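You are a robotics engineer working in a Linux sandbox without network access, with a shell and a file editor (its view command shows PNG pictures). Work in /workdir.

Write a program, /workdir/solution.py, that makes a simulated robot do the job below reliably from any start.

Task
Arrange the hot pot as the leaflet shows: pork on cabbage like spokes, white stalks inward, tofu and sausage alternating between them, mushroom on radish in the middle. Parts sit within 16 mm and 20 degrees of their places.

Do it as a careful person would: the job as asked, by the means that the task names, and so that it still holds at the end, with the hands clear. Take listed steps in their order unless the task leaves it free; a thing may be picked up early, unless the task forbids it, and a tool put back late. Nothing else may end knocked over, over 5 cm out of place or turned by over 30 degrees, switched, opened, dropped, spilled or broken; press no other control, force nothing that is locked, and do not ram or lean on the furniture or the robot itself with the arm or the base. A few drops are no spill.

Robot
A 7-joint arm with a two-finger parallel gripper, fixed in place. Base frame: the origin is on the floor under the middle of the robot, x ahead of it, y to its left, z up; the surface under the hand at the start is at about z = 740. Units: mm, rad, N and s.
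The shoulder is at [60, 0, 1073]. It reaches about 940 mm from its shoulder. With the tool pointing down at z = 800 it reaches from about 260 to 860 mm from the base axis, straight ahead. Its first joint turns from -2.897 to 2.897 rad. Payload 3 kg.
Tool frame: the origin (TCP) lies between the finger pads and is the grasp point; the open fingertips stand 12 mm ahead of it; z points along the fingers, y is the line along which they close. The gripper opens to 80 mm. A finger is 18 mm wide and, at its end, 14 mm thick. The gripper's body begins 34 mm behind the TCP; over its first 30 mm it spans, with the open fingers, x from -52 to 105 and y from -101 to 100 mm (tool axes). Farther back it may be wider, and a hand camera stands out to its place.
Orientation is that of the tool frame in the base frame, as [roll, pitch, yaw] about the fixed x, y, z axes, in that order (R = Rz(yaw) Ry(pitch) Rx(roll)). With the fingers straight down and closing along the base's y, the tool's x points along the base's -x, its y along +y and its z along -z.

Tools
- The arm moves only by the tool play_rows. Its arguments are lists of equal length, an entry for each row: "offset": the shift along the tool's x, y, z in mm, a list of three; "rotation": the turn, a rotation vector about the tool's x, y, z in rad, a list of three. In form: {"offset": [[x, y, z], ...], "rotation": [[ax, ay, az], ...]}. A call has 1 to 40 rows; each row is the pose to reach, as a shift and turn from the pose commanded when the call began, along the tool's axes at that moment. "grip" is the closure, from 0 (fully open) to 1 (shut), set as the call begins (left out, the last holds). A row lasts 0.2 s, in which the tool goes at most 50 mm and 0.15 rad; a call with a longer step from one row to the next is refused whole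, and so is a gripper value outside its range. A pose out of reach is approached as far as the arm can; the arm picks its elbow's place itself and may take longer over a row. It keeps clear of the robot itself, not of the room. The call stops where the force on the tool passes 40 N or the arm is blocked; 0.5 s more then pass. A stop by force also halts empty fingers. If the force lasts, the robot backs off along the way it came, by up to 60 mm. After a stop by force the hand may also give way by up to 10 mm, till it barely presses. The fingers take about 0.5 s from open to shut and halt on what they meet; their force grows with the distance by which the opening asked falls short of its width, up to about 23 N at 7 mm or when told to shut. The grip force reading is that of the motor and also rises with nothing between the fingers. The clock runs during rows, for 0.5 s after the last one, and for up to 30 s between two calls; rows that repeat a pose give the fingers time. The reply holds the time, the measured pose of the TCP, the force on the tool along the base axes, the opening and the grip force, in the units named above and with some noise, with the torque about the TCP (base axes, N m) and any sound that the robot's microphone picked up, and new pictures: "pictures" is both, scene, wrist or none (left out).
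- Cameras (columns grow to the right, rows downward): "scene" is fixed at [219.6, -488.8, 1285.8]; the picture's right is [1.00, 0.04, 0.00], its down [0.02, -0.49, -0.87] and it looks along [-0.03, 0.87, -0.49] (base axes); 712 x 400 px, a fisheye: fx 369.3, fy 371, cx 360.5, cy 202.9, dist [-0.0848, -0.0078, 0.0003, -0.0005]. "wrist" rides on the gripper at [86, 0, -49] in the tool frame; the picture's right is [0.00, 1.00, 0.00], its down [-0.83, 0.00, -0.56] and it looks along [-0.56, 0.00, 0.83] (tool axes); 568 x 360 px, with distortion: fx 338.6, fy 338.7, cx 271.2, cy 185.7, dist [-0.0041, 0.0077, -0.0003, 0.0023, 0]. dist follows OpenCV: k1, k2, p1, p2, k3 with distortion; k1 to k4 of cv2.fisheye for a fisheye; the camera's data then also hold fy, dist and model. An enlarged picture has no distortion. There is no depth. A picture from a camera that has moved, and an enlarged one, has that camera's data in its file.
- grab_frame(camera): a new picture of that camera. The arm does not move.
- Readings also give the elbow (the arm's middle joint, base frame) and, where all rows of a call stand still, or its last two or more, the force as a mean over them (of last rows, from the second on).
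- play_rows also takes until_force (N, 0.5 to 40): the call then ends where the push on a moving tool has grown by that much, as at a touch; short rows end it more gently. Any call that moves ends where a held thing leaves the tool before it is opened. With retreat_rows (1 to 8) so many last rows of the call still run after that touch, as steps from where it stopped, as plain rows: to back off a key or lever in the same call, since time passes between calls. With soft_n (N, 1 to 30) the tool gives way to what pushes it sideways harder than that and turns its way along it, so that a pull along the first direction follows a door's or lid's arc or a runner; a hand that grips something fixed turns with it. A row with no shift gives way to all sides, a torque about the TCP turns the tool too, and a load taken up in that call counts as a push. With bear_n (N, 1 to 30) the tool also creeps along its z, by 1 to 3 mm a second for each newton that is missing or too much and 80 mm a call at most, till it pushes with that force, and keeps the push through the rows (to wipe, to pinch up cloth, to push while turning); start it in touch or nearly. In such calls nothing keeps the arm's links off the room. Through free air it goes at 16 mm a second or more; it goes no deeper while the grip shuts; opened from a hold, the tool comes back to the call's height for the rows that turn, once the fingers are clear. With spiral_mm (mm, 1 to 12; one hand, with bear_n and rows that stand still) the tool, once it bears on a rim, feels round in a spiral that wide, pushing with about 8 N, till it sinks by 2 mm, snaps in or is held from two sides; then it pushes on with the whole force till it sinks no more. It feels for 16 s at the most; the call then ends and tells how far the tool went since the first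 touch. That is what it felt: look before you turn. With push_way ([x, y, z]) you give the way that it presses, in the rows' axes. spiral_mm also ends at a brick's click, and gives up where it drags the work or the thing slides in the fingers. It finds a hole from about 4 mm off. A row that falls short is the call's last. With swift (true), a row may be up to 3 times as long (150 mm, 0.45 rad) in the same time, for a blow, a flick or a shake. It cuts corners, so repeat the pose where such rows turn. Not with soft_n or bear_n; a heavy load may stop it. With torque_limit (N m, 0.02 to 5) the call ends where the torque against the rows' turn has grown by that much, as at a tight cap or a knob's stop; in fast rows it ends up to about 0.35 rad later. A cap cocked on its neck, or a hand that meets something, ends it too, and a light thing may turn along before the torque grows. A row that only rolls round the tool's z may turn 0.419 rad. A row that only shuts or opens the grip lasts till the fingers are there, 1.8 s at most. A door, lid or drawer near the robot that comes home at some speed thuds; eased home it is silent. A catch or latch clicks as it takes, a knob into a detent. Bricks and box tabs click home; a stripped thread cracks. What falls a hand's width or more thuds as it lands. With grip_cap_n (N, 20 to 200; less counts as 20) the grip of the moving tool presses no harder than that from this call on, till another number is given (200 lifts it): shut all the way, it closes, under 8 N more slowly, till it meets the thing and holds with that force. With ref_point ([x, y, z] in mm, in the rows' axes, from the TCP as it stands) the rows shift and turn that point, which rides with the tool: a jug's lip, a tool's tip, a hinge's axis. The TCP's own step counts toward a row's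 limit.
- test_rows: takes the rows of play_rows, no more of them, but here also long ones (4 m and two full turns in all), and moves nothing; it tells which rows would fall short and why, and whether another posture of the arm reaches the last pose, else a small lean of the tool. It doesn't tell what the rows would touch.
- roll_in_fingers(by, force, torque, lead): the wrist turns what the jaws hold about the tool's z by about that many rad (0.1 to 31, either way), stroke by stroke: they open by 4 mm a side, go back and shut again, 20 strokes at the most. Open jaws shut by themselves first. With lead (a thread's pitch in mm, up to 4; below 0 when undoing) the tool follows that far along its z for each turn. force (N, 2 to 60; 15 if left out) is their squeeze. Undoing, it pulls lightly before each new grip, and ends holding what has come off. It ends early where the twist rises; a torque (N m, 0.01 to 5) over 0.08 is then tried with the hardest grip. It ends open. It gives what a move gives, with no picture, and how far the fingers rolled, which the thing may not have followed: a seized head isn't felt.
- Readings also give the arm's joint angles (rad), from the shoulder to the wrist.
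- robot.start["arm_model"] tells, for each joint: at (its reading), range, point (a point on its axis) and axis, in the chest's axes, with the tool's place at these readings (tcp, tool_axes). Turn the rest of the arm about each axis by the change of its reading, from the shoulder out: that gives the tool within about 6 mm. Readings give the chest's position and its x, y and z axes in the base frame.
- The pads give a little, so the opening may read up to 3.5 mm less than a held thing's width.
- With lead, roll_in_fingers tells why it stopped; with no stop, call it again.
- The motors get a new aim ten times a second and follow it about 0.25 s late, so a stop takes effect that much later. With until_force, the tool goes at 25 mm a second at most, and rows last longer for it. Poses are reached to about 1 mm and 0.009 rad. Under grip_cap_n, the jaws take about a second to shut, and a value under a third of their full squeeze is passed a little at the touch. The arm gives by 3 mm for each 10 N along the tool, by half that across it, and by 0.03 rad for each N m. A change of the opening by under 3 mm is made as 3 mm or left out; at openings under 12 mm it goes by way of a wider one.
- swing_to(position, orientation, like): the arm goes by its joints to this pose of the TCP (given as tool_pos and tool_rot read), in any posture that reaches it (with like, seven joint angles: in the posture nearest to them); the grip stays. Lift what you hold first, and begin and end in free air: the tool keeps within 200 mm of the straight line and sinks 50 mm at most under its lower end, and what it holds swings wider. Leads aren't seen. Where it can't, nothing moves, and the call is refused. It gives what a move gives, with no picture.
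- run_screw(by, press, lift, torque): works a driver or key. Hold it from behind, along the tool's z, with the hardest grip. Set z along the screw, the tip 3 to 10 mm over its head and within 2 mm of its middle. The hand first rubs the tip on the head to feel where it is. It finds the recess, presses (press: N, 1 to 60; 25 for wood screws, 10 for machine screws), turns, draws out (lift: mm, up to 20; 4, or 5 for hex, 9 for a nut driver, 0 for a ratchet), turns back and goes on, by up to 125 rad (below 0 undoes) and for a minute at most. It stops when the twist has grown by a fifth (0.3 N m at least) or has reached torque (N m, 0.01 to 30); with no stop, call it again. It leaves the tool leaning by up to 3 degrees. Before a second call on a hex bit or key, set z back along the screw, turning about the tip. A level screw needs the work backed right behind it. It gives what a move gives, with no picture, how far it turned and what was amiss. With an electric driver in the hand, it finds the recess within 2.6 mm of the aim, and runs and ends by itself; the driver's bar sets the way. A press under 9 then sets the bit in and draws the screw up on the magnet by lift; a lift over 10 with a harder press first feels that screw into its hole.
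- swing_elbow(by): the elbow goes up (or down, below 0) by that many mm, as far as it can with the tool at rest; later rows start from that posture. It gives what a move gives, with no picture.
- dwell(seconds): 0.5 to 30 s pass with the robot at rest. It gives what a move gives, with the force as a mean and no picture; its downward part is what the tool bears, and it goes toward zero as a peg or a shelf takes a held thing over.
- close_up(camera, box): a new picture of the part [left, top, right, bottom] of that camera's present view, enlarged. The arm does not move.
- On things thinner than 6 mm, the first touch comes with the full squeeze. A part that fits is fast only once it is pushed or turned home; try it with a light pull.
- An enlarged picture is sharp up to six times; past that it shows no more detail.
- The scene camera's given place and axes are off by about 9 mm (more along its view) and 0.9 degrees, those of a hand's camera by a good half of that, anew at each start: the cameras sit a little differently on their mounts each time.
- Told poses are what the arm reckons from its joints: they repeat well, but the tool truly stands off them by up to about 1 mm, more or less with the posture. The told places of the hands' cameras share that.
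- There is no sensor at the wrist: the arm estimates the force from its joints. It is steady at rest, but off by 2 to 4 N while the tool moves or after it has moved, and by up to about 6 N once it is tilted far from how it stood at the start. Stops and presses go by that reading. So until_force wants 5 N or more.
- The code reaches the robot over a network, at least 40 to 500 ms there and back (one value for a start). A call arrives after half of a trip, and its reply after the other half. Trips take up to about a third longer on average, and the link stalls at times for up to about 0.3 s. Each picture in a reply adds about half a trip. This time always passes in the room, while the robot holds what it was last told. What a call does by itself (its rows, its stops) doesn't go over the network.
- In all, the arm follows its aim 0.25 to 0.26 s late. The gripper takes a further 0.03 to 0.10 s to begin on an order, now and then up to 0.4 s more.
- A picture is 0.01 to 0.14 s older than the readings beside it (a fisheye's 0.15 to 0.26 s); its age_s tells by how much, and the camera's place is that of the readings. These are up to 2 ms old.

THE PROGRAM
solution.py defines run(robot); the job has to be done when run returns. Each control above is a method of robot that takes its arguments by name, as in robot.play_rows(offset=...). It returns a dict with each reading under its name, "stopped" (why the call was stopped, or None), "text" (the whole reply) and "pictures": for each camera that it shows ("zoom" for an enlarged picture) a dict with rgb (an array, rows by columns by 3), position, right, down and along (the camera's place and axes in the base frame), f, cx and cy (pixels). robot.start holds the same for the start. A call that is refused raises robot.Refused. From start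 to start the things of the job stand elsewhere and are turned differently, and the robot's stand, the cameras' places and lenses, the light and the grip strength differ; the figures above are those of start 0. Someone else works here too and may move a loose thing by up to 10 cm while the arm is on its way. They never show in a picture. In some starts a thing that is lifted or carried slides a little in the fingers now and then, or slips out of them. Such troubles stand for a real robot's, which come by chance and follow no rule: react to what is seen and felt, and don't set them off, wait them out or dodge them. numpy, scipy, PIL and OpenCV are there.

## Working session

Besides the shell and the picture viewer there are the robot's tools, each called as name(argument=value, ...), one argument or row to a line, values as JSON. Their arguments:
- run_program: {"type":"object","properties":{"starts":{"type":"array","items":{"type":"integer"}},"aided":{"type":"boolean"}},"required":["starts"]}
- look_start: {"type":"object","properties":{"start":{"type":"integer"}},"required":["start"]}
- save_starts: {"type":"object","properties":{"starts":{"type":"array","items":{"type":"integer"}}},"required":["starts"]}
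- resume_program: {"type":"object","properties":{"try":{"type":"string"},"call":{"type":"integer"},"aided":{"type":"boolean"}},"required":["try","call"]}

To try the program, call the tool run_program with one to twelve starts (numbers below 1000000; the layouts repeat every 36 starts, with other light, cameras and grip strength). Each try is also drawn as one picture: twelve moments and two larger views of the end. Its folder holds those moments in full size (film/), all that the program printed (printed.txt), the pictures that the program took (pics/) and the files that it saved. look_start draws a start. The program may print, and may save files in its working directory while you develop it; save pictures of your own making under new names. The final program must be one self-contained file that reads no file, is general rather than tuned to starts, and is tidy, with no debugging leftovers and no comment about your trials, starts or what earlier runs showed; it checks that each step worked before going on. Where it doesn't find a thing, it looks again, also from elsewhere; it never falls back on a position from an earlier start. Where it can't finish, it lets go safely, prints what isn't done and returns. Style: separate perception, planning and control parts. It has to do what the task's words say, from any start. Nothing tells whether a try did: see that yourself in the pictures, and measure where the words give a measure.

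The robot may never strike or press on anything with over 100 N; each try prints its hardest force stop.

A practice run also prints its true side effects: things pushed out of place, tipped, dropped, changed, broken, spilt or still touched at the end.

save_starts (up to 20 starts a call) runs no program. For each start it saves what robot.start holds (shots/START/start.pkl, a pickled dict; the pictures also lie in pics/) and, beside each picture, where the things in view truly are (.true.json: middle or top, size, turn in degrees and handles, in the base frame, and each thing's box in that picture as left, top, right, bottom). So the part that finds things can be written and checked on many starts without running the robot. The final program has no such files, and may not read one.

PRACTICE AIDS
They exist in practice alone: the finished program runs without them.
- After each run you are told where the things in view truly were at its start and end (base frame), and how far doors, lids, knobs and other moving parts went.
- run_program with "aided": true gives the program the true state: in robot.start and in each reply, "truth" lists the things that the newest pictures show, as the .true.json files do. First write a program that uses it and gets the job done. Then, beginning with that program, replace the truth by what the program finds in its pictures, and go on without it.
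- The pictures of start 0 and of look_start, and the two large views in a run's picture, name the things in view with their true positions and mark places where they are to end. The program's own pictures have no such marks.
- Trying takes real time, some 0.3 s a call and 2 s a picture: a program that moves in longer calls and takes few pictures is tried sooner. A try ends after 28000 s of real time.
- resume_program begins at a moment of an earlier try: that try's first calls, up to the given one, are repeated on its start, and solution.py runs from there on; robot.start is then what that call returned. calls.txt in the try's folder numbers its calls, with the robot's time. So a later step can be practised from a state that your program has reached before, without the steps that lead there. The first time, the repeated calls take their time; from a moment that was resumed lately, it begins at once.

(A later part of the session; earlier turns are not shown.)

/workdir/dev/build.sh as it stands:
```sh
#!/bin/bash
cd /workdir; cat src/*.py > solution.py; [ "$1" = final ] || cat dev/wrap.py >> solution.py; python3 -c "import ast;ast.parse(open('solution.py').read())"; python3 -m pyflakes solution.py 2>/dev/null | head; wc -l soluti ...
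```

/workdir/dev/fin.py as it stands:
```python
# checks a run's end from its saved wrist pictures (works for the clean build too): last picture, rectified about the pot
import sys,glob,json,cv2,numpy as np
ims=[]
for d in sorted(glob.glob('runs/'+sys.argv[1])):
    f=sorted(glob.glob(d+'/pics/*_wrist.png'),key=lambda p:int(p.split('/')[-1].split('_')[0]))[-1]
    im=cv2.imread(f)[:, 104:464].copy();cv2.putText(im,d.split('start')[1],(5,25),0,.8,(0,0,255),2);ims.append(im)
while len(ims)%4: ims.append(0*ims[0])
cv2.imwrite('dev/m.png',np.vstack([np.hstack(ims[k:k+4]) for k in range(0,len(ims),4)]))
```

View /workdir/dev/m.png

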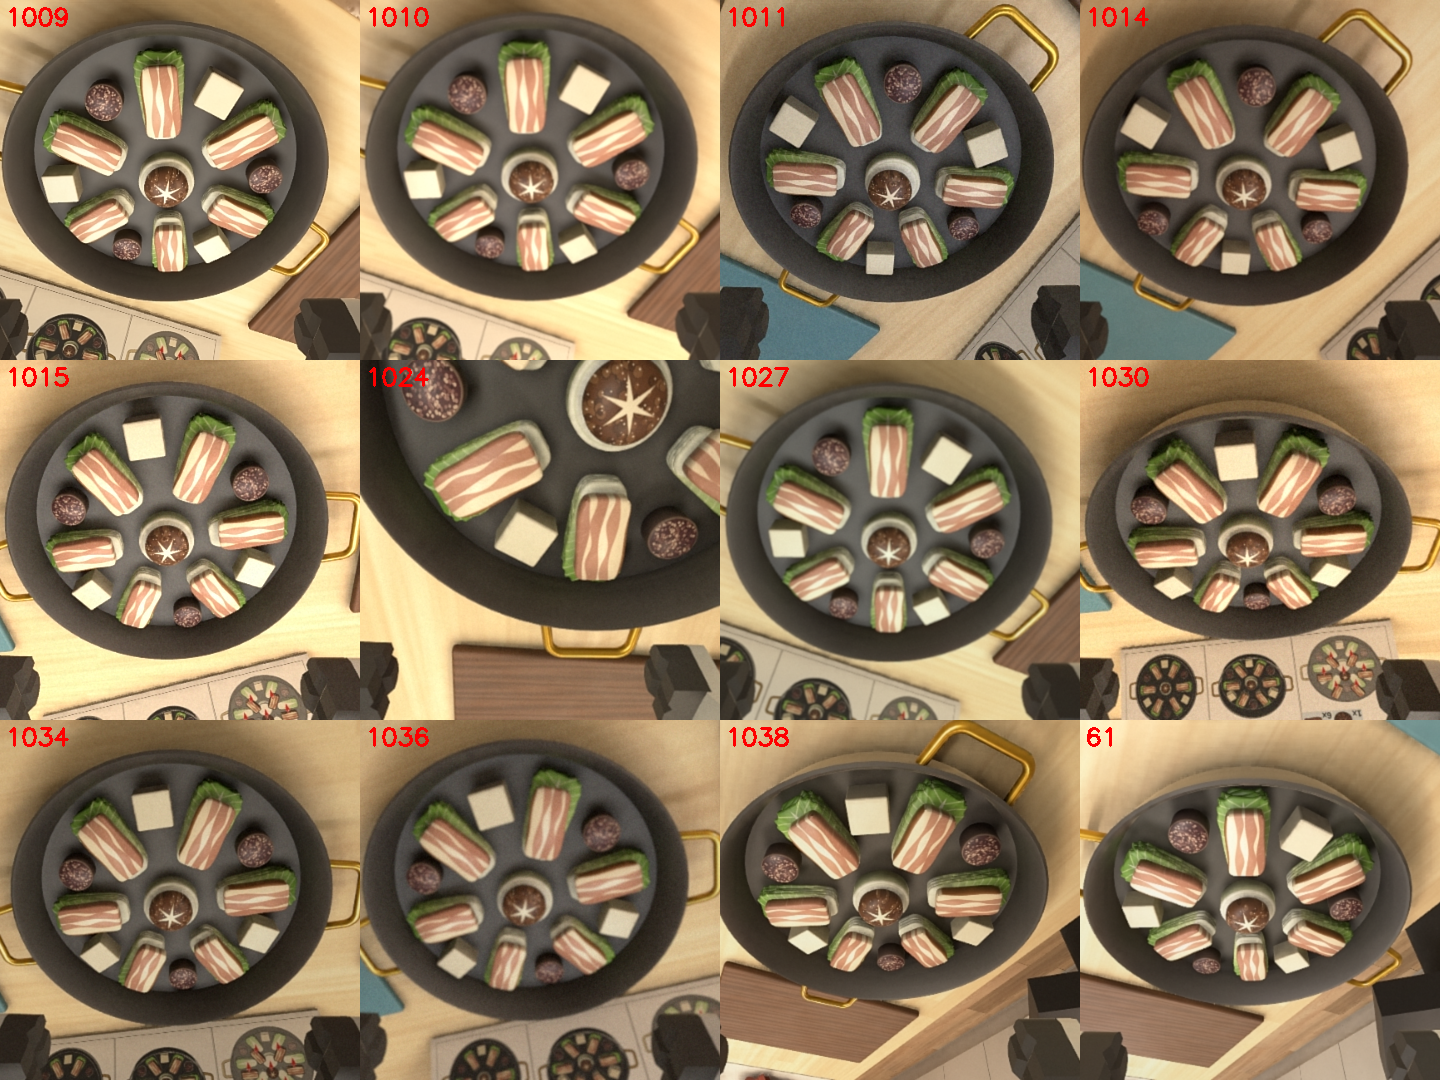

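```bash
cd /workdir && cat src/b_view.py && sed -n 1,200p src/c_scene.py
```

```text
# ======================================================================================================
# Perception
# ======================================================================================================

def ramp(value, low, high):
    return np.clip((value - low) / (high - low), 0, 1)


def blur(image, sigma):
    return cv2.GaussianBlur(image, (0, 0), sigma)


def gradient(image):
    return cv2.Sobel(image, cv2.CV_32F, 1, 0, scale=1 / 8), cv2.Sobel(image, cv2.CV_32F, 0, 1, scale=1 / 8)


def tool_pose(reading):
    return pose_of(reading["tool_pos"], Rotation.from_euler("xyz", reading["tool_rot"]).as_matrix())


class View:
    """An undistorted wrist picture, with the pose of the camera and of the tool."""

    def __init__(self, picture, tool, gap):
        self.lens = np.array([[picture["f"], 0, picture["cx"]],
                              [0, picture.get("fy", picture["f"]), picture["cy"]], [0, 0, 1]])
        self.rgb = np.ascontiguousarray(picture["rgb"])
        self.valid = np.ones(self.rgb.shape[:2], np.uint8)
        if picture.get("dist") is not None:
            maps = cv2.initUndistortRectifyMap(self.lens, np.array(picture["dist"], float), None, self.lens,
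                                               self.valid.shape[::-1], cv2.CV_32FC1)
            self.rgb = cv2.remap(self.rgb, *maps, cv2.INTER_CUBIC, borderMode=cv2.BORDER_REPLICATE)
            self.valid = cv2.remap(self.valid, *maps, cv2.INTER_NEAREST)
        axes = np.column_stack([picture["right"], picture["down"], picture["along"]])
        self.told = self.camera = pose_of(apply(tool, [CAMERA_PLACE])[0], Rotation.from_matrix(axes).as_matrix())
        self.tool, self.gap = tool, gap
        self.shares = None

    @property
    def eye(self):
        return self.camera[:3, 3]

    def correct(self, mount):
        """Takes into account by what shift and turn the camera is off its told place."""
        self.camera = self.told @ pose_of(mount[:3], turn(mount[3:6]))

    def project(self, points):
        image = (points - self.eye) @ self.camera[:3, :3] @ self.lens.T
        return image[..., :2] / np.maximum(image[..., 2:], 1e-3)

    def onto_plane(self, pixels, z):
        rays = np.column_stack([pixels, np.ones(len(pixels))]) @ np.linalg.inv(self.lens).T @ self.camera[:3, :3].T
        return self.eye[:2] + rays[:, :2] * (z - self.eye[2]) / np.minimum(rays[:, 2:], -1e-3)

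    def sample(self, image, points):
        """The image's values where a 2-D array of points appears; 0 outside the picture."""
        pixels = np.clip(self.project(points), -1e4, 1e4).astype(np.float32)
        return cv2.remap(image, pixels[..., 0], pixels[..., 1], cv2.INTER_LINEAR)

    def covered_by(self, corners, margin=0):
        """The mask of the pixels that a convex body with these corners covers."""
        depth = (corners - self.eye) @ self.camera[:3, 2] - 10
        cuts = [a + (b - a) * da / (da - db) for a, da in zip(corners, depth) if da > 0
                for b, db in zip(corners, depth) if db <= 0]
        mask = np.zeros_like(self.valid)
        if (depth > 0).any():
            outline = cv2.convexHull(self.project(np.vstack([corners[depth > 0], *cuts])).round().astype(np.int32))
            cv2.fillConvexPoly(mask, outline, 1)
            if margin:
                cv2.polylines(mask, [outline], True, 1, 2 * margin)
        return mask > 0

    def mask(self, corners, margin):
        self.valid[self.covered_by(corners, margin)] = 0

    def mask_fingers(self):
        for side, part in itertools.product((1, -1), FINGER_PARTS):
            self.mask(apply(self.tool, (part + (0, self.gap / 2, 0)) * (1, side, 1)), 3)


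class Palette:
    """Tells materials apart. Colours are taken against the counter's wood, which evens out light and camera."""

    def __init__(self, views):
        pixels = np.vstack([blur(v.rgb, 1)[::4, ::4].reshape(-1, 3) for v in views]).astype(float) + 1
        green = pixels[:, 1]
        red, blue = np.log(pixels[:, 0] / green), np.log(pixels[:, 2] / green)
        wood = (green > 90) & (-0.6 < blue) & (blue < -0.1) & (-0.08 < red) & (red < 0.35)
        usual = np.median(blue[wood & (green > 150) & (green < 215)])
        wood &= (usual - 0.15 < blue) & (blue < usual + 0.06 + 0.003 * np.maximum(green - 200, 0))
        self.level = np.median(green[wood])
        bins = [(level, wood & (abs(green - level) <= 4)) for level in range(100, 256, 8)]
        levels, reds, blues = np.array([(level, np.median(red[members]), np.median(blue[members]))
                                        for level, members in bins if members.sum() > 60]).T
        scale = np.arange(256.0)
        unclipped = levels * np.exp(reds) < 250
        self.red = scale * np.exp(np.interp(scale, levels[unclipped], reds[unclipped]))
        self.blue = scale * np.exp(np.interp(scale, levels, blues))
        self.unit = np.maximum(scale - self.blue, 8) + 4

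    def features(self, rgb):
        """How much redder and bluer these colours are than wood of the same brightness."""
        green = rgb[..., 1].round().astype(int)
        return ((rgb[..., 0] - np.minimum(self.red[green], 255)) / self.unit[green],
                (rgb[..., 2] - self.blue[green]) / self.unit[green])

    def classify(self, view):
        """Stores in the view how likely each pixel is of each material."""
        rgb = blur(view.rgb.astype(np.float32), 0.7)
        green = rgb[..., 1].round().astype(np.uint8)
        brightness = np.log((np.arange(256) + 4) / self.level)
        glare = 1 + ramp(np.arange(256), 235, 255)
        view.shares = {}
        for name, shades in COLOURS.items():
            view.shares[name] = 0
            for (red, blue, light), spread in shades:
                red_spread, blue_spread = (np.hypot(s * self.unit * glare, 1.5) for s in spread[:2])
                tables = [np.minimum(self.red + red * self.unit, 255), 1 / red_spread,
                          np.minimum(self.blue + blue * self.unit, 255), 1 / blue_spread,
                          ((brightness - light) / spread[2]) ** 2]
                red_mean, red_gain, blue_mean, blue_gain, miss = (cv2.LUT(green, np.float32(t)) for t in tables)
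                miss += ((rgb[..., 0] - red_mean) * red_gain) ** 2 + ((rgb[..., 2] - blue_mean) * blue_gain) ** 2
                view.shares[name] += np.float32(1 / len(shades) / np.prod(spread)) / (1 + miss / 8) ** 5.5
        view.backdrop = sum(view.shares[name] for name in SURFACES) + 0.02
        view.clutter = sum(view.shares[kind.name] for kind in KINDS)


def classify(views):
    """Tells the materials apart in these views. Returns the palette that they give."""
    palette = Palette(views)
    for view in views:
        palette.classify(view)
    return palette


def likeness(view, name):
    """For each pixel, the chance that it shows this material and not what is usually around it."""
    own = view.shares[name]
    rest = view.backdrop - own + view.clutter if name in SURFACES else view.backdrop + 0.25 * (view.clutter - own)
    return own / (own + rest)


class Patch:
    """The part of a view around one thing, seen head on and prepared for scoring outlines of that thing."""

    def __init__(self, view, chance, valid, centre, reach, grain=0.6):
        along = (centre - view.eye) / np.linalg.norm(centre - view.eye)
        right = np.cross(view.camera[:3, 1], along)
        right /= np.linalg.norm(right)
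        self.axes = np.column_stack([right, np.cross(along, right), along])
        self.eye, self.half, self.grain = view.eye, int(reach / grain), grain
        self.focal = np.linalg.norm(centre - view.eye) / grain
        lens = np.array([[self.focal, 0, self.half], [0, self.focal, self.half], [0, 0, 1]])
        to_view = view.lens @ view.camera[:3, :3].T @ self.axes @ np.linalg.inv(lens)

        def warp(image, border=cv2.BORDER_REPLICATE):
            return cv2.warpPerspective(image, to_view, (2 * self.half + 1,) * 2,
                                       flags=cv2.INTER_LINEAR | cv2.WARP_INVERSE_MAP, borderMode=border)

        valid = warp(valid.astype(np.float32), cv2.BORDER_CONSTANT)
        valid[[0, -1]] = valid[:, [0, -1]] = 0
        seen = cv2.erode(valid, np.ones((7, 7)), borderValue=0)
        self.chance = warp(chance)
        inward = sum(np.dstack(gradient(blur(self.chance * valid, s) / (blur(valid, s) + 1e-3))) * s * 2.5 * share
                     for s, share in ((1.7, 0.35), (4, 0.35), (9, 0.3)))
        logs = np.log(blur(warp(view.rgb).astype(np.float32), 1.2) + 25)
        red, green, blue = np.moveaxis(logs, -1, 0)
        gx, gy = gradient(np.dstack([green, 2 * (red - green), 2 * (blue - green)]))
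        energy = (gx ** 2 + gy ** 2).sum(axis=2)
        scale = 1 / np.sqrt((energy + 1e-5) * (2 * blur(energy, 4) + 4e-4))
        across = np.dstack([(gx ** 2 - gy ** 2).sum(axis=2) * scale, 2 * (gx * gy).sum(axis=2) * scale])
        self.field = np.dstack([inward, across, np.ones_like(seen)]) * seen[..., None]
        self.grey = np.dstack([blur(np.ascontiguousarray(green), 1.2), np.ones_like(seen)]) * seen[..., None]

    def pixels(self, flat):
        index = np.clip(flat * self.focal + self.half + 0.5, 0, 2 * self.half).astype(int)
        return index[..., 1], index[..., 0]

    def pattern(self, solid, poses):
        """For each pose, the pattern on the body's top, with no mean and a length of 1 if it is distinct."""
        points = (apply(poses, solid.top) - self.eye) @ self.axes
        grey, seen = np.moveaxis(self.grey[self.pixels(points[..., :2] / points[..., 2:])], -1, 0)
        grey = grey - seen * (grey.sum(axis=1) / (seen.sum(axis=1) + 1e-6))[:, None]
        shown = ramp(-poses[:, :3, 2] @ self.axes[:, 2], 0.1, 0.3)
        return grey * (shown / np.sqrt((grey ** 2).sum(axis=1) + 0.04 ** 2 * len(solid.top)))[:, None]

    def match(self, solid, poses):
        """For each pose: how well the picture bears out the body's outline, and the share of it that is in view."""
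        rotations = self.axes.T @ poses[:, :3, :3]
        centres = (poses[:, :3, 3] - self.eye) @ self.axes
        eyes = -np.einsum("nij,ni->nj", rotations, centres)
        facing = eyes @ solid.planes[:, :3].T + solid.planes[:, 3] > 0
        first, second = facing[:, solid.sides[:, 0]], facing[:, solid.sides[:, 1]]
        which, edge = np.nonzero((first != second) | (first & solid.sharp))
        outline = (first != second)[which, edge]
        points = np.einsum("mij,mj->mi", rotations[which], solid.middles[edge]) + centres[which]
        spans = np.einsum("mij,mj->mi", rotations[which], solid.spans[edge])
        flat = points[:, :2] / points[:, 2:]
        tangent = (spans[:, :2] - flat * spans[:, 2:]) / points[:, 2:]
        length = np.linalg.norm(tangent, axis=1) + 1e-12
        nx, ny = tangent[:, 1] / length, -tangent[:, 0] / length
        inside = (centres[:, :2] / centres[:, 2:])[which] - flat
        sign = np.sign(nx * inside[:, 0] + ny * inside[:, 1]) * outline
        values = self.field[self.pixels(flat)]
        colour = sign * (values[:, 0] * nx + values[:, 1] * ny)
        edges = (values[:, 2] * (nx * nx - ny * ny) + values[:, 3] * 2 * nx * ny) * np.where(outline, 0.35, 0.25)
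        girth = np.bincount(which, length * outline, len(poses)) + 1e-9
        return (np.bincount(which, (colour + edges) * length, len(poses)) / girth,
                np.bincount(which, values[:, 4] * length * outline, len(poses)) / girth)


def evolve(score, population, rounds, rng):
    """Differential evolution. Returns the best member and its score."""
    scores = score(population)
    for _ in range(rounds):
        count = len(population)
        leaders = population[np.argsort(-scores)[rng.integers(max(count // 6, 1), size=count)]]
        a, b = population[rng.integers(count, size=(2, count))]
        trial = population + rng.uniform(0.3, 0.9, (count, 1)) * (leaders - population + a - b)
        trial = np.where(rng.random(trial.shape) < 0.85, trial, population)
        trial_scores = score(trial)
        better = trial_scores > scores
        population[better], scores[better] = trial[better], trial_scores[better]
    return population[scores.argmax()], scores.max()


ON_SIDE = turn([np.pi / 2, 0, 0])


@dataclass(eq=False)
class Piece:
    """A piece of food: where it is believed to be, how well that is borne out, and what was tried with it."""
    kind: Kind
    pose: np.ndarray
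    quality: float = 0.0
    seen_closely: bool = False
    setbacks: int = 0
    alarms: int = 0
    times_aside: int = 0
    times_drawn: int = 0
    times_stuck: int = 0
    failed_at: tuple = ()  # poses of the hand that did not work out with this piece

    @property
    def centre(self):
        return self.pose[:3, 3]

    @property
    def tilt(self):
        return angle_between(self.pose[:3, 2], UP)

    @property
    def lie(self):
        """The turn that takes the piece from upright to the face that it lies on."""
        sides = ON_SIDE @ spin(np.arange(20) * np.pi / 10)[::5 if self.kind.symmetry else 1]
        return sides[(sides[:, 2] @ self.pose[2, :3]).argmax()] if self.tilt > 1 else np.eye(3)

    @property
    def on_edge(self):
        """Whether it stands on a narrow side, and is of a kind that can't be carried like that."""
        return self.tilt > 1 and not self.kind.grips[2]

    def gap_to(self, other):
        return self.kind.solid.distance(self.pose, apply(other.pose, other.kind.solid.middles)).min()

    def moved(self, shift):
        return replace(self, pose=shifted(self.pose, shift))


class Scene:
    """Where everything is. The pot's frame stands on the counter, with its x along the handles."""

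    def __init__(self, pot, counter, borders):
        self.pot, self.counter, self.borders = pot, counter, borders
        self.boards, self.leaflet, self.pieces = [], None, []
        self.doubted = []
        self.lost_at = pot[:3, 3]

    def move_pot(self, pot):
        """Takes a new pose of the pot. If it has moved, so has what lies in it."""
        if apart(pot[:3, 3], self.pot[:3, 3]) > 4 or angle_between(pot[:3, 0], self.pot[:3, 0]) > 0.05:
            for piece in filter(self.in_pot, self.pieces):
                piece.pose = pot @ np.linalg.inv(self.pot) @ piece.pose
        self.pot = pot

    def in_pot(self, piece):
        return apart(piece.centre, self.pot[:3, 3]) < POT_RADIUS

    def besides(self, piece):
        return [other for other in self.pieces if other is not piece]

    def lacking(self, kind):
        """How many pieces of a kind are still to be found. A faint one that can't be taken may not be a real one."""
        real = [piece for piece in self.pieces if piece.setbacks < 5 or piece.quality > kind.least + 0.25]
        return max(kind.count - sum(piece.kind is kind for piece in real), 0)

    @property
    def incomplete(self):
        return any(map(self.lacking, KINDS))

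    def forget(self, piece):
        self.pieces.remove(piece)
        self.lost_at = piece.centre

    def doubt(self, piece):
        piece.seen_closely = False
        self.doubted.append(piece)

    def lying_on(self, piece):
        above = apply(piece.pose, piece.kind.solid.top) + 5 * UP
        return [other for other in self.besides(piece) if other.centre[2] > piece.centre[2] + 5
                and other.kind.solid.distance(other.pose, above).min() < 0]

    def fixtures(self):
        return [(HANDLE, self.pot), (HANDLE, self.pot @ pose_of(rotation=spin(np.pi))), (LEAFLET, self.leaflet),
                *[(BOARD, board) for board in self.boards]]

    def handles(self):
        return apply(self.pot, [(165, 0, 0), (-165, 0, 0)])

    def pot_panels(self):
        """The pot's wall as flat panels, each with two corners at the rim between two at the foot."""
        foot = apply(self.pot, layers((circle(POT_FLOOR_RADIUS + 2, 36), 0)))
        rim = apply(self.pot, layers((circle(POT_RADIUS, 36), POT_RIM_Z - TABLE_Z)))
        return np.stack([foot, rim, np.roll(rim, 1, axis=0), np.roll(foot, 1, axis=0)], axis=1)

    def inside_counter(self, points):
        return np.min([offset - points @ normal for normal, offset in self.borders.values()], axis=0)

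    def pot_distance(self, points):
        radius, z = np.linalg.norm(points[..., :2] - self.pot[:2, 3], axis=-1), points[..., 2]
        foot = np.array([POT_FLOOR_RADIUS + 2, POT_FLOOR_Z - 2])
        wall = np.array([POT_RADIUS - 1.5, POT_RIM_Z - 2]) - foot
        share = np.clip(((radius - foot[0]) * wall[0] + (z - foot[1]) * wall[1]) / (wall @ wall), 0, 1)
        to_wall = np.hypot(radius - foot[0] - share * wall[0], z - foot[1] - share * wall[1]) - 2
        return np.minimum(to_wall, np.maximum(z - POT_FLOOR_Z, radius - foot[0]))

    def distance(self, points, pieces=(), horizon=30):
        """How far each point is from the nearest thing, if that is within the horizon; negative inside it."""
        flat = points.reshape(-1, 3)
        low, high = flat.min(axis=0) - horizon, flat.max(axis=0) + horizon
        normal, offset = self.borders["wall"]
        nearest = np.minimum(self.pot_distance(points), points[..., 2] - TABLE_Z)
        nearest = np.minimum(np.minimum(nearest, offset - points @ normal), horizon)
        for solid, pose in self.fixtures() + [(piece.kind.solid, piece.pose) for piece in pieces]:
            corners = apply(pose, solid.corners)
            first, last = corners.min(axis=0), corners.max(axis=0)
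            if (first < high).all() and (last > low).all():
                near = ((points > first - horizon) & (points < last + horizon)).all(axis=-1)
                nearest[near] = np.minimum(nearest[near], solid.distance(pose, points[near]))
        return nearest

    def floor_under(self, point, pieces):
        """The height of whatever lies under a point."""
        column = np.array([(*point[:2], z) for z in np.arange(TABLE_Z, TABLE_Z + 45)])
        return column[self.distance(column, pieces) <= 0.1, 2].max()

    def lowered(self, piece, pose):
        """The pose that a piece comes to when it is let go in another."""
        rest = self.floor_under(pose[:3, 3], self.besides(piece)) + piece.kind.solid.depth(pose)
        return shifted(pose, UP * min(rest + 1 - pose[2, 3], 0))

    def settled(self, piece, others):
        """A leaning piece as it lies once it has sunk flat, if there is nothing left for it to lean on."""
        solid = piece.kind.solid
        z = self.floor_under(piece.centre, others) + solid.size[2] / 2
        flat = pose_of([*piece.centre[:2], z], spin(heading(piece.pose)))
        rests = piece.tilt < 1 and max(self.unrest(solid, flat[None], others)) < 1.5
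        return replace(piece, pose=flat) if rests else piece

    def unrest(self, solid, poses, pieces):
        """By how many mm each pose sinks into other things, and by how many it lacks support on some side."""
        points = apply(poses, solid.middles)
        gaps = self.distance(points, pieces, horizon=10)
        outward = (points[..., :2] - poses[:, None, :2, 3]) @ circle(1, 8).T
        support = np.where(outward > -2, gaps[..., None], 10).min(axis=1).max(axis=1)
        return np.maximum(-gaps.min(axis=1), 0), np.maximum(support, 0)


def plan_grid(frame, x_range, y_range, z, grain):
    """A level grid of points at a height, along the axes of a frame."""
    x, y = np.meshgrid(np.arange(*x_range, grain), np.arange(*y_range, grain))
    return np.dstack([np.dstack([x, y]) @ frame[:2, :2].T + frame[:2, 3], np.full(x.shape, float(z))])


def merged(views, images, points, masks=None):
    """The mean of the views' images at these points, steep near views counting most, and the weight of it."""
    total = weight = 0
    for view, image, mask in zip(views, images, masks or [view.valid for view in views]):
        ray = view.eye - points
        share = view.sample(np.float32(mask), points) * (ray[..., 2] * 400 / (ray ** 2).sum(axis=-1)) ** 4
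        total, weight = total + share * view.sample(np.float32(image), points), weight + share
    return np.float32(total / (weight + 1e-9)), weight


def spot_pot(view):
    """The middle of the pot, as a dark disc on the bright counter, or None."""
    points = plan_grid(pose_of(view.eye), (-700, 700), (-700, 700), POT_RIM_Z, 4)
    grey = view.rgb.mean(axis=2)
    seen = view.sample(np.float32(view.valid), points)
    bright = view.sample(np.float32(ramp(grey / np.percentile(grey, 90), 0.45, 0.7)), points) * seen
    radius = np.hypot(*np.mgrid[-45:46, -45:46]) * 4
    means, shares = [], []
    for low, high in ((POT_RADIUS + 4, POT_RADIUS + 22), (POT_RADIUS - 22, POT_RADIUS - 4)):
        ring = np.float32((low < radius) & (radius < high))
        shares.append(cv2.filter2D(seen, -1, ring / ring.sum()))
        means.append(cv2.filter2D(bright, -1, ring / ring.sum()) / (shares[-1] + 1e-3))
    score = (means[0] - means[1]) * ramp(np.minimum(*shares), 0.2, 0.6)
    return points.reshape(-1, 3)[score.argmax(), :2] if score.max() > 0.5 else None


def rim_pixels(view, centre, width):
    """The pixels where the dark pot ends, sought within this width of the expected rim."""
    radii = POT_RADIUS + np.arange(-width - 4, width + 4.1, 0.25)
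    flat = centre + circle(1, 180)[:, None] * radii[:, None]
    points = np.dstack([flat, np.full(flat.shape[:2], POT_RIM_Z)])
    rise = ndimage.gaussian_filter1d(view.sample(view.rgb.astype(np.float32).mean(axis=2), points), 4, order=1)
    rows, peak = np.arange(len(rise)), rise[:, 16:-16].argmax(axis=1) + 16
    seen = (view.sample(view.valid, points) > 0).all(axis=1)
    good = seen & (rise[rows, peak] > 2) & (peak > 16) & (peak < len(radii) - 17)
    return view.project(points[rows, peak][good])


def rim_misses(view, pixels, centre):
```

```bash
cd /workdir && sed -n 200,400p src/c_scene.py && cat src/d_find.py
```

```text
def rim_misses(view, pixels, centre):
    return np.linalg.norm(view.onto_plane(pixels, POT_RIM_Z) - centre, axis=1) - POT_RADIUS


def finger_marks(views):
    """The innermost column and the top row of each open fingertip in the picture."""
    still = np.percentile([view.rgb.mean(axis=2) for view in views], 80, axis=0)
    top, half = len(still) * 2 // 3, still.shape[1] * 2
    still = cv2.resize(still[top:], None, fx=4, fy=4)
    labels = ndimage.label(still < 0.55 * np.percentile(still, 2) + 0.45 * np.median(still))[0]
    marks = []
    for side, part in ((-1, labels[:, :half]), (1, labels[:, half:])):
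        rows, columns = np.nonzero(labels == np.bincount(part.ravel(), minlength=2)[1:].argmax() + 1)
        middle = columns[rows <= rows.min() + 6].mean()
        tip = rows[abs(columns - middle) < 10].min(initial=rows.max())
        marks += [side * (side * columns).min() - side / 2, tip - 0.5]
    return (np.array(marks) + 0.5) / 4 - 0.5 + [0, top, 0, top]


def robust_steps(misses, values, guess, spread, scale, rounds=5):
    """Gauss-Newton steps on misses(values) -> (outlier-prone, trusted), with a prior around the guess."""
    for _ in range(rounds):
        loose, firm = misses(values)
        now = np.concatenate([loose, firm])
        slopes = np.column_stack([(np.concatenate(misses(values + step)) - now) / step.sum()
                                  for step in np.diag(np.minimum(spread, 10) / 100)])
        weights = np.concatenate([1 / 16 / (1 + (loose / scale) ** 2), np.ones(len(firm))])
        values = values - np.linalg.solve(slopes.T @ (slopes * weights[:, None]) + np.diag(spread ** -2.0),
                                          slopes.T @ (weights * now) + (values - guess) / spread ** 2)
    return values


def calibrate(views, others, centre):
    """How the camera truly sits on the hand, from the fingertips and from the pot's rim seen from all round.

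    Returns that correction and the pot's middle, or None if the views do not agree."""
    marks = finger_marks(views + others)
    points = apply(views[0].tool, np.vstack([FINGER_MARKS * (1, -1, 1), FINGER_MARKS]))

    def misses(x):
        for view in views:
            view.correct(x)
        return (np.concatenate([rim_misses(view, pixels, x[6:]) for view, pixels in zip(views, rims)]),
                views[0].project(points)[[0, 1, 2, 3], [0, 1, 0, 1]] - marks)

    values = guess = np.concatenate([np.zeros(6), centre])
    for width, scale in ((18, 4), (7, 1), (4, 0.5), (3, 0.4)):
        for view in views:
            view.correct(values)
        rims = [rim_pixels(view, values[6:], width) for view in views]
        values = robust_steps(misses, values, guess, np.array([6, 6, 8, 0.009, 0.009, 0.009, 1e3, 1e3]), scale)
    rim, fingers = misses(values)
    if (abs(rim) < 1).sum() < 70 * len(views) or abs(fingers).max() > 3:
        return None
    return values[:6], values[6:]


def pot_pose(views, palette, centre, about):
    """The pot's frame, from its golden handles. Of its two headings, the one nearer to a given one is taken."""
    line = np.vstack([np.linspace(a, b, 8) for a, b in zip(HANDLE_LINE, HANDLE_LINE[1:])])
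    line = np.vstack([line * (x, y, 1) for x in (1, -1) for y in (1, -1)])
    yaws = about + np.radians(np.arange(-90, 90, 0.5))
    points = apply(pose_of([*centre, 0], spin(yaws)), line)
    score = 0
    for view in views:
        red, blue = palette.features(view.rgb.astype(np.float32))
        gold = np.float32(ramp(-blue, 0.25, 0.7) * ramp(red, -0.5, -0.2) * view.valid)
        score = score + view.sample(blur(gold, 1.5), points).mean(axis=1)
    return pose_of([*centre, TABLE_Z], spin(yaws[ndimage.gaussian_filter1d(score, 3, mode="wrap").argmax()]))


def find_border(views, origin, angle, offsets, span, skews=range(-3, 4)):
    """The straight line where the counter's wood ends, in about the given direction from a frame's origin."""
    woods = [likeness(v, "wood") * 0.5 + ramp(v.rgb[..., 1] / np.percentile(v.rgb[..., 1], 90), 0.3, 0.7) * 0.5
             for v in views]
    best = (-np.inf, None)
    for skew in np.radians(skews):
        frame = origin @ pose_of(rotation=spin(angle + skew))
        wood, weight = merged(views, woods, plan_grid(frame, offsets, span, TABLE_Z, 3))
        seen = np.minimum(weight[:, :-3], weight[:, 3:]) > 0.01
        drop = ((wood[:, :-3] - wood[:, 3:]) * seen).mean(axis=0)
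        offset = offsets[0] + 3 * drop.argmax() + 4.5
        best = max(best, (drop.max(), (frame[:3, 0], frame[:3, 0] @ frame[:3, 3] + offset)), key=lambda b: b[0])
    return best[1]


def fit_upright(solid, views, chances, guess, spread, rng):
    """The pose of a large thing that stands on the counter."""
    patches = [Patch(view, chance, view.valid, guess[:3, 3], solid.radius + 90, 2.0)
               for view, chance in zip(views, chances)]

    def poses(x):
        return guess @ pose_of(x * (1, 1, 0), spin(x[..., 2]))

    def score(x):
        return sum(patch.match(solid, poses(x))[0] for patch in patches)

    starts = rng.uniform(-1, 1, (400, 3)) * spread
    return poses(evolve(score, starts[np.argsort(-score(starts))[:30]], 25, rng)[0])


def facing_views(views, point, count):
    return sorted(views, key=lambda view: angle_between(point - view.eye, view.camera[:3, 2]))[:count]


def counter_pose(views, centre):
    """The counter's frame under the pot's middle: x along the front edge, y away from the robot."""
    under_pot, to_robot = pose_of([*centre, TABLE_Z]), np.arctan2(-centre[1], -centre[0])
    front = find_border(views, under_pot, to_robot, (165, 360), (-500, 500), range(-54, 55, 2))[0]
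    return under_pot @ pose_of(rotation=spin(np.arctan2(front[0], -front[1])))


def find_borders(views, counter):
    """The counter's borders, each as its outward normal and its offset along it."""
    return {"wall": find_border(views, counter, 0, (500, 760), (-200, 300)),
            "front": find_border(views, counter, -np.pi / 2, (165, 360), (-500, 500)),
            "end": find_border(views, counter, np.pi, (500, 760), (-300, 200))}


def find_board(views, scene, colour, rng):
    """The pose of the board of a colour, sought on the counter outside the pot."""
    points = plan_grid(scene.counter, (-700, 700), (-300, 300), TABLE_Z + BOARD.size[2], 4)
    alike = [colour, *[kind.name for kind in (SAUSAGE, MUSHROOM) if kind.blends == colour]]
    chances = [sum(view.shares[name] for name in alike) / (view.backdrop + view.clutter) for view in views]
    possible = (scene.inside_counter(points) > 0) & (apart(points, scene.pot[:3, 3]) > POT_RADIUS + 30)
    image = merged(views, chances, points)[0] * possible
    middle = points.reshape(-1, 3)[cv2.blur(image, tuple((BOARD.size[:2] / 4).astype(int))).argmax()]
    near = [views.index(view) for view in facing_views(views, middle, 3)]
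    guess = pose_of(middle - UP * BOARD.size[2] / 2, scene.counter[:3, :3])
    return fit_upright(BOARD, [views[k] for k in near], [chances[k] for k in near], guess, (20, 20, 0.25), rng)


def find_leaflet(views, scene, rng):
    guess = scene.counter @ pose_of((0, 315, 0))
    near = facing_views(views, guess[:3, 3], 5)
    return fit_upright(LEAFLET, near, [1 - likeness(view, "wood") for view in near], guess, (80, 60, 0.3), rng)


NEARBY = (2.5, 2.5, 2.5, 0.1, 0.17, 0.17)
LEVEL_BONUS = 0.1


class Finder:
    """Finds the pieces of food in views, by fitting their known shapes to colour outlines and edges."""

    def __init__(self, scene, palette):
        self.scene, self.palette = scene, palette
        self.rng = np.random.default_rng(0)

    def prepare(self, view):
        if view.shares is None:
            self.palette.classify(view)
            view.mask(apply(self.scene.leaflet, LEAFLET.corners), 2)
        return view

    def find_furniture(self, views):
        self.scene.boards = [find_board(views, self.scene, colour, self.rng) for colour in BOARD_COLOURS]
        self.scene.leaflet = find_leaflet(views, self.scene, self.rng)
        for view in views:
            view.mask(apply(self.scene.leaflet, LEAFLET.corners), 2)

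    def spots(self, kind, views, around, reach, lift=0):
        """The places near a point whose colour is most like the kind's, best first, each with how like it is."""
        grain = 2.5
        points = plan_grid(pose_of(around, self.scene.counter[:3, :3]), (-reach[0], reach[0]), (-reach[1], reach[1]),
                           TABLE_Z + 8 + kind.solid.size[2] * 0.75 + lift, grain)
        views = [self.prepare(view) for view in views]
        chances = [likeness(view, kind.name) for view in views]
        for (view, chance), piece in itertools.product(zip(views, chances), self.scene.pieces):
            if piece.seen_closely and (piece.kind is kind or not self.scene.in_pot(piece)):
                chance[view.covered_by(apply(piece.pose, piece.kind.solid.corners))] = 0
        image, weight = merged(views, chances, points)
        usable = np.float32((weight > 1e-3) & (self.scene.inside_counter(points) > 3))
        offsets = np.dstack(np.mgrid[-24:25, -24:25]) * grain
        score = np.zeros_like(image)
        for angle in np.arange(0, np.pi, np.pi / 8 if kind.symmetry == 1 else np.pi):
            inset = (abs(offsets @ spin(angle)[:2, :2]) / (kind.solid.size[:2] / 2)) ** 3
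            inner, outer = np.float32(inset.sum(axis=2) < 0.8), np.float32(abs(inset.sum(axis=2) - 2.6) < 1.2)
            inside, outside = (cv2.filter2D(image * usable, -1, k / k.sum()) /
                               np.maximum(cv2.filter2D(usable, -1, k / k.sum()), 0.6) for k in (inner, outer))
            score = np.maximum(score, inside - outside)
        peaks = (score == ndimage.maximum_filter(score, int(kind.solid.size[1] * 0.9 / grain))) & (score > 0.15)
        return sorted(zip(score[peaks], points[peaks]), key=lambda spot: -spot[0])[:2 * kind.count + 10]

    def patches(self, kind, views, centre, others):
        """The views' parts around a point, less what the pot's wall and other pieces hide."""
        patches = []
        for view in map(self.prepare, views):
            valid = view.valid.copy()
            for panel in self.scene.pot_panels():
                offset = panel[1:3].mean(axis=0) - centre
                if offset[:2] @ unit(view.eye[:2] - centre[:2]) > 0.7 * np.linalg.norm(offset[:2]) and offset[2] > 0:
                    valid[view.covered_by(panel)] = 0
            for other in others:
                nearer = np.linalg.norm(centre - view.eye) - np.linalg.norm(other.centre - view.eye)
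                if nearer > 5 and apart(other.centre, centre) < 100 and other.centre[2] > centre[2] - 10:
                    valid[view.covered_by(apply(other.pose, other.kind.solid.corners))] = 0
            patches.append(Patch(view, likeness(view, kind.name), valid, centre, kind.solid.radius + 28))
        return patches

    def scorer(self, kind, patches, others):
        """A function that rates poses by their outline, by the views' accord on the top and by how they rest."""
        def score(poses):
            sunk, loose = self.scene.unrest(kind.solid, poses, others)
            value = np.mean([patch.match(kind.solid, poses)[0] for patch in patches], axis=0)
            if kind in (PORK, CABBAGE, MUSHROOM) and len(patches) > 1:
                pairs = itertools.combinations([patch.pattern(kind.solid, poses) for patch in patches], 2)
                value += 0.35 * np.mean([(a * b).sum(axis=1) for a, b in pairs], axis=0)
            return value - 0.03 * np.maximum(sunk - 1, 0) - 0.02 * np.clip(loose - 0.5, 0, 7)
        return score

    def search(self, score, pose, spread, period, samples, rounds):
        """The best pose within a spread of (x, y, z, yaw, tilt, tilt) around the given one."""
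        def poses(x):
            tilts = turn(x[..., [4, 5, 3]] * (1, 1, 0))
            return pose_of(pose[:3, 3] + x[..., :3], tilts @ spin(x[..., 3]) @ pose[:3, :3])

        starts = self.rng.normal(size=(samples, 6)) * spread
        starts[::3, 4:] = 0
        starts = starts[np.argsort(-score(poses(starts)))[:samples // 20]]
        starts = np.repeat(starts, 10, axis=0)
        starts += self.rng.normal(size=starts.shape) * np.minimum(spread, (4, 4, 4, 0.3, 0.25, 0.25)) / 2
        starts = starts[np.argsort(-score(poses(starts)))[:32]]
        starts[:, 3] = starts[0, 3] + wrapped(starts[:, 3] - starts[0, 3], period)
        best, value = evolve(lambda x: score(poses(x)), starts, rounds, self.rng)
        return poses(best), value

    def tumbled(self, solid, score, spot, rounds):
        """Good poses near a spot, with their scores, for a piece that may lie any way up and lean on anything."""
        rotations = Rotation.random(4000, self.rng).as_matrix()
        starts = pose_of(self.rng.normal(spot, 9, (4000, 3)), rotations)
        starts = raised(starts, TABLE_Z + solid.depth(rotations)[:, None])
        starts = starts[np.argsort(-score(starts))[:6]]
        results = [self.search(score, start, (5, 5, 5, 0.25, 0.3, 0.3), 2 * np.pi, 300, 15) for start in starts]
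        pose, value = self.search(score, max(results, key=lambda result: result[1])[0], NEARBY, 2 * np.pi, 200, rounds)
        return [(pose, value - LEVEL_BONUS)]

    def fit(self, kind, views, spot, others, known=None, afresh=True, tumbled=False, rounds=30):
        """The piece of this kind at a spot, as the views show it. A known pose is refined, and others are tried."""
        patches = self.patches(kind, views, spot, others)
        score = self.scorer(kind, patches, others)
        half = kind.solid.size / 2
        results = [] if known is None else [self.search(score, known, NEARBY, 2 * np.pi, 200, rounds)]
        lies = [(np.eye(3), half[2], np.pi / 2 if kind is TOFU else np.pi), (ON_SIDE, half[1], np.pi)]
        for lie, height, period in lies[:2 if tumbled or kind in (TOFU, SAUSAGE) else 1] * afresh:
            start = pose_of([*spot[:2], self.scene.floor_under(spot, others) + height], lie)
            pose = self.search(score, start, (4, 4, 4, 2, 0.25, 0.25), period, 400, rounds // 2)[0]
            results.append(self.search(score, self.right_way_round(kind, pose, views), NEARBY, 2 * np.pi, 200, rounds))
        if tumbled:
            results += self.tumbled(kind.solid, score, spot, rounds)
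        pose, value = max(results, key=lambda result: result[1] + 0.5 * tumbled * quality(kind, result[0], patches))
        pose = self.right_way_round(kind, pose, views)
        if angle_between(pose[:3, 2], UP) < 0.3:
            level = pose_of([*pose[:2, 3], self.scene.floor_under(pose[:3, 3], others) + half[2]], spin(heading(pose)))
            level, level_value = self.search(score, level, (2, 2, 0, 0.06, 0, 0), 2 * np.pi, 100, 10)
            pose = level if level_value + LEVEL_BONUS > value else pose
        return Piece(kind, self.right_side_up(pose, known), quality(kind, pose, patches))

    def right_side_up(self, pose, known):
        """A piece on its side has tipped off a board or the pot's rim and faces away from it, unless it is known."""
        if pose[2, 2] > 0.4:
            return pose
        board = min(self.scene.boards, key=lambda board: apart(board[:3, 3], pose[:3, 3]))
        top = board[:3, :3] @ ((pose[:3, 3] - board[:3, 3]) @ board[:3, :3] / BOARD.size * (1, 1, 0)) ** 7
        beyond_rim = apart(pose[:3, 3], self.scene.pot[:3, 3]) - POT_RADIUS
        if beyond_rim < min(BOARD.distance(board, pose[:3, 3]), 70):
            top = (pose[:3, 3] - self.scene.pot[:3, 3]) * (beyond_rim, beyond_rim, 0)
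        if known is not None and known[2, 2] < 0.4 and abs(known[:3, 2] @ pose[:3, 2]) > 0.7:
            top = known[:3, 2]
        return pose if pose[:3, 2] @ top > 0 else pose @ pose_of(rotation=turn([np.pi, 0, 0]))

    def right_way_round(self, kind, pose, views):
        """Turns a pose that fits the outline so that the leaf or the fat, and the top, are where they are seen."""
        if pose[2, 2] < 0:
            pose = pose @ pose_of(rotation=turn([np.pi, 0, 0]))
        if kind.symmetry != 1:
            return pose
        if kind is CABBAGE:
            marks = np.array([(x, y, 8) for x in (22, 26, 30) for y in (-10, -7, 7, 10)])
        else:
            marks = np.array([(x, y, 6) for x in range(-22, 23, 4) for y in (-13.5, -5)])
        points = apply(pose, np.array([marks, marks * (-1, -1, 1)]))
        lead = 0
        for view in views:
            red, blue = self.palette.features(view.sample(view.rgb, points).astype(np.float32))
            mark = (-blue if kind is CABBAGE else red).clip(-1, 1)
            lead += ((mark[0] - mark[1]) * (view.sample(view.valid, points) > 0).all(axis=0)).sum()
        return pose if lead >= 0 else pose @ pose_of(rotation=spin(np.pi))

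    def agreement(self, piece, views):
        """For each view: how well it bears out the piece where it is believed to be, and how much of it is in view."""
        patches = self.patches(piece.kind, views, piece.centre, self.scene.besides(piece))
        fits, shares = np.array([patch.match(piece.kind.solid, piece.pose[None]) for patch in patches])[..., 0].T
        return fits / np.maximum(shares, 0.3), shares

    def revise(self, piece, views, wanted):
        """Corrects a piece's pose from these views if they show it, and forgets the piece if it is not there."""
        fits, shares = self.agreement(piece, views)
        shown = shares > (0.4 if wanted else 0.7)
        if not wanted and (shown.sum() < 2 or piece.seen_closely and fits[shown].min() > 0.8 * piece.quality):
            return
        views = [view for view, shows in zip(views, shown) if shows] or views
        suspect = piece.setbacks > 0 or piece.quality < piece.kind.least + 0.15
        found = self.fit(piece.kind, views, piece.centre, self.scene.besides(piece), piece.pose,
                         tumbled=wanted and suspect)
        if found.quality < piece.kind.least:
            self.scene.forget(piece)
        else:
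            piece.pose, piece.quality, piece.seen_closely = found.pose, found.quality, True

    def has_moved(self, piece, view):
        """Whether a view that should show a piece does not show it where it was."""
        if not piece.seen_closely or self.scene.lying_on(piece) or angle_between(view.eye - piece.centre, UP) > 0.9:
            return False
        (fit,), (share,) = self.agreement(piece, [view])
        return share > 0.6 and fit < 0.45 * piece.quality

    def pot_has_moved(self, view):
        """Whether a view that should show the pot's far rim against the bare counter does not show it there."""
        outward = np.column_stack([circle(1, 120), np.zeros(120)])
        middle = np.array([*self.scene.pot[:2, 3], POT_RIM_Z])
        points = middle + np.multiply.outer(POT_RADIUS + np.array([-7, 7]), outward)
        seen = self.prepare(view).sample(view.valid, points).all(axis=0)
        seen &= (np.sum((points[0] - view.eye) * outward, axis=1) > 0) & (angle_between(view.eye - points[0], UP) < 1)
        behind = layers((view.onto_plane(view.project(points[1]), TABLE_Z), TABLE_Z + 6))
        seen &= (self.scene.distance(behind, self.scene.pieces) > 5) & (self.scene.inside_counter(behind) > 10)
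        inside, outside = view.sample(np.log(blur(view.rgb[..., 0].astype(np.float32), 1.5) + 10), points)
        return seen.sum() >= 8 and np.mean((outside - inside)[seen] > 0.25) < 0.4

    def refine(self, piece, views):
        """By how much these views shift a piece sideways."""
        found = self.fit(piece.kind, views, piece.centre, self.scene.besides(piece), piece.pose, afresh=False)
        return (found.centre - piece.centre) * (1, 1, 0)

    def in_hand(self, kind, view, grasp):
        """The grasp that a view shows on the piece that should be in the fingers, or None if it is not there."""
        held = np.linalg.inv(grasp)
        patch = Patch(self.prepare(view), likeness(view, kind.name), view.valid,
                      (view.tool @ held)[:3, 3], kind.solid.radius + 20, 0.4)
        spread = np.array([2.0, 1.0, 4.0, 0.15])

        def slid(x):
            return pose_of(x[..., :3], turn(x[..., 3:] * (0, 1, 0))) @ held

        def score(x):
            fits, shares = patch.match(kind.solid, view.tool @ slid(x))
            return fits / np.maximum(shares, 0.2) - 0.02 * ((x / spread) ** 2).sum(axis=1)

        starts = self.rng.normal(size=(300, 4)) * spread * 1.3
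        best, value = evolve(score, starts[np.argsort(-score(starts))[:24]], 20, self.rng)
        if value < 0.33:
            return None
        return np.linalg.inv(slid(best)) if np.linalg.norm(best[:3]) > 4 or abs(best[3]) > 0.3 else grasp

    def fallen(self, kind, views, around, reach, known):
        """A list with a piece near a point that lies in no usual way, if there is one."""
        def free(point):
            return all(other.kind.solid.distance(other.pose, point) > 2 for other in known)

        spots = [spot for lift in (-4, 12, 28) for spot in self.spots(kind, views, around, reach, lift)]
        spots = [spot for _, spot in sorted(spots, key=lambda spot: -spot[0]) if free(spot - 4 * UP)]
        for spot in spots[:4]:
            shown = best_views(views, spot, 3)
            piece = len(shown) > 1 and self.fit(kind, shown, spot, known, tumbled=True)
            if piece and piece.quality > kind.least + 0.05 and free(piece.centre):
                return [piece]
        return []

    def discover(self, views, around, reach):
        """Adds the pieces within reach of a point that these views show and that are not known yet."""
        for kind in KINDS:
            lacking, known, found = self.scene.lacking(kind), self.scene.pieces, []
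            for _, spot in self.spots(kind, views, around, reach):
                taken = any(overlaps(spot, piece, kind) for piece in known + found)
                shown = best_views(views, spot, 3)
                if not taken and len(shown) > (0 if lacking else 1):
                    found += [self.fit(kind, shown, spot, known)]
                    found = [piece for piece in found if piece.quality >= kind.least
                             and not any(overlaps(piece.centre, other, kind) for other in known)]
            if len(found) < lacking and self.scene.lost_at is not None:
                found += self.fallen(kind, views, around, reach, known + found)
            found.sort(key=lambda piece: -piece.quality)
            known += [piece for rank, piece in enumerate(found) if rank < lacking or piece.quality > kind.least + 0.15]

    def update(self, views, around, reach, wanted=None):
        """Brings what is known of the surroundings of a point up to date."""
        for piece in sorted(self.scene.pieces, key=lambda piece: apart(piece.centre, around)):
            if apart(piece.centre, around) < reach + 30 and (piece is wanted or not self.scene.lying_on(piece)):
                self.revise(piece, views, piece is wanted)
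        self.discover(views, around, (reach, reach))


def quality(kind, pose, patches):
    """How well all the views bear out the outline of a piece at this pose."""
    fits, shares = np.array([patch.match(kind.solid, pose[None]) for patch in patches])[..., 0].T
    weakest = (fits / np.maximum(shares, 0.01))[shares >= min(0.5, shares.max())].min()
    return min(fits.sum() / max(shares.sum(), 0.7), 1.6 * weakest)


def overlaps(point, piece, kind):
    """Whether what looks like a kind at a point is better explained by a piece that is there."""
    if (piece.kind, kind) in ((CABBAGE, PORK), (RADISH, MUSHROOM), (CABBAGE, SAUSAGE), (CABBAGE, MUSHROOM)):
        return False
    return piece.kind.solid.distance(piece.pose, np.array([*point[:2], piece.centre[2]])) < 4


def best_views(views, point, count):
    """The nearest views that show the surroundings of a point."""
    ring = point + np.column_stack([circle(25, 8), np.zeros(8)])
    shown = [view.sample(view.valid, ring[None]).mean() / np.linalg.norm(point - view.eye) for view in views]
    return [views[k] for k in np.argsort(shown)[::-1][:count] if shown[k] >= 0.4 * max(shown)]
```

```bash
cd /workdir && dev/build.sh final && python3 - <<'EOF'
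import ast,re,collections
src=open('solution.py').read()
t=ast.parse(src)
names=set()
for n in ast.walk(t):
    if isinstance(n,(ast.FunctionDef,ast.ClassDef)): names.add(n.name)
    if isinstance(n,ast.Name) and isinstance(n.ctx,ast.Store): names.add(n.id)
    if isinstance(n,ast.Attribute) and isinstance(n.ctx,ast.Store): names.add(n.attr)
cnt=collections.Counter(re.findall(r'\w+',src))
print('used once:',[n for n in names if cnt[n]<2])
for f in ast.walk(t):
    if isinstance(f,ast.FunctionDef):
        used={n.id for n in ast.walk(f) if isinstance(n,ast.Name) and isinstance(n.ctx,ast.Load)}
        st={n.id for n in ast.walk(f) if isinstance(n,ast.Name) and isinstance(n.ctx,ast.Store)}|{a.arg for a in f.args.args}
        u=st-used-{'self','_','cls'}
        if u: print(f.name,u)
print(re.findall(r'.*(?:open\(|truth|pickle|print\().*',src))
EOF
```

```text
2087 solution.py
used once: ['__str__', 'run']
['            print(f"Trying again: {trouble}.")', '        print("Not done: nothing was arranged, because the pot was not found.")', '    print("Not done: " + ", ".join(undone) + "." if undone else "The hot pot is arranged.")']
```

```bash
cd /workdir && cp solution.py dev/final_v2.py && python3 -c "
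import random
r=[random.randrange(2000,1000000) for _ in range(8)];print(r,[x%36 for x in r])"; md5sum solution.py
```

```text
[978761, 192491, 64814, 692026, 757070, 747972, 27327, 555772] [29, 35, 14, 34, 26, 0, 3, 4]
db7dce36c0429662a1cd8ad340ff5af1  solution.py
```

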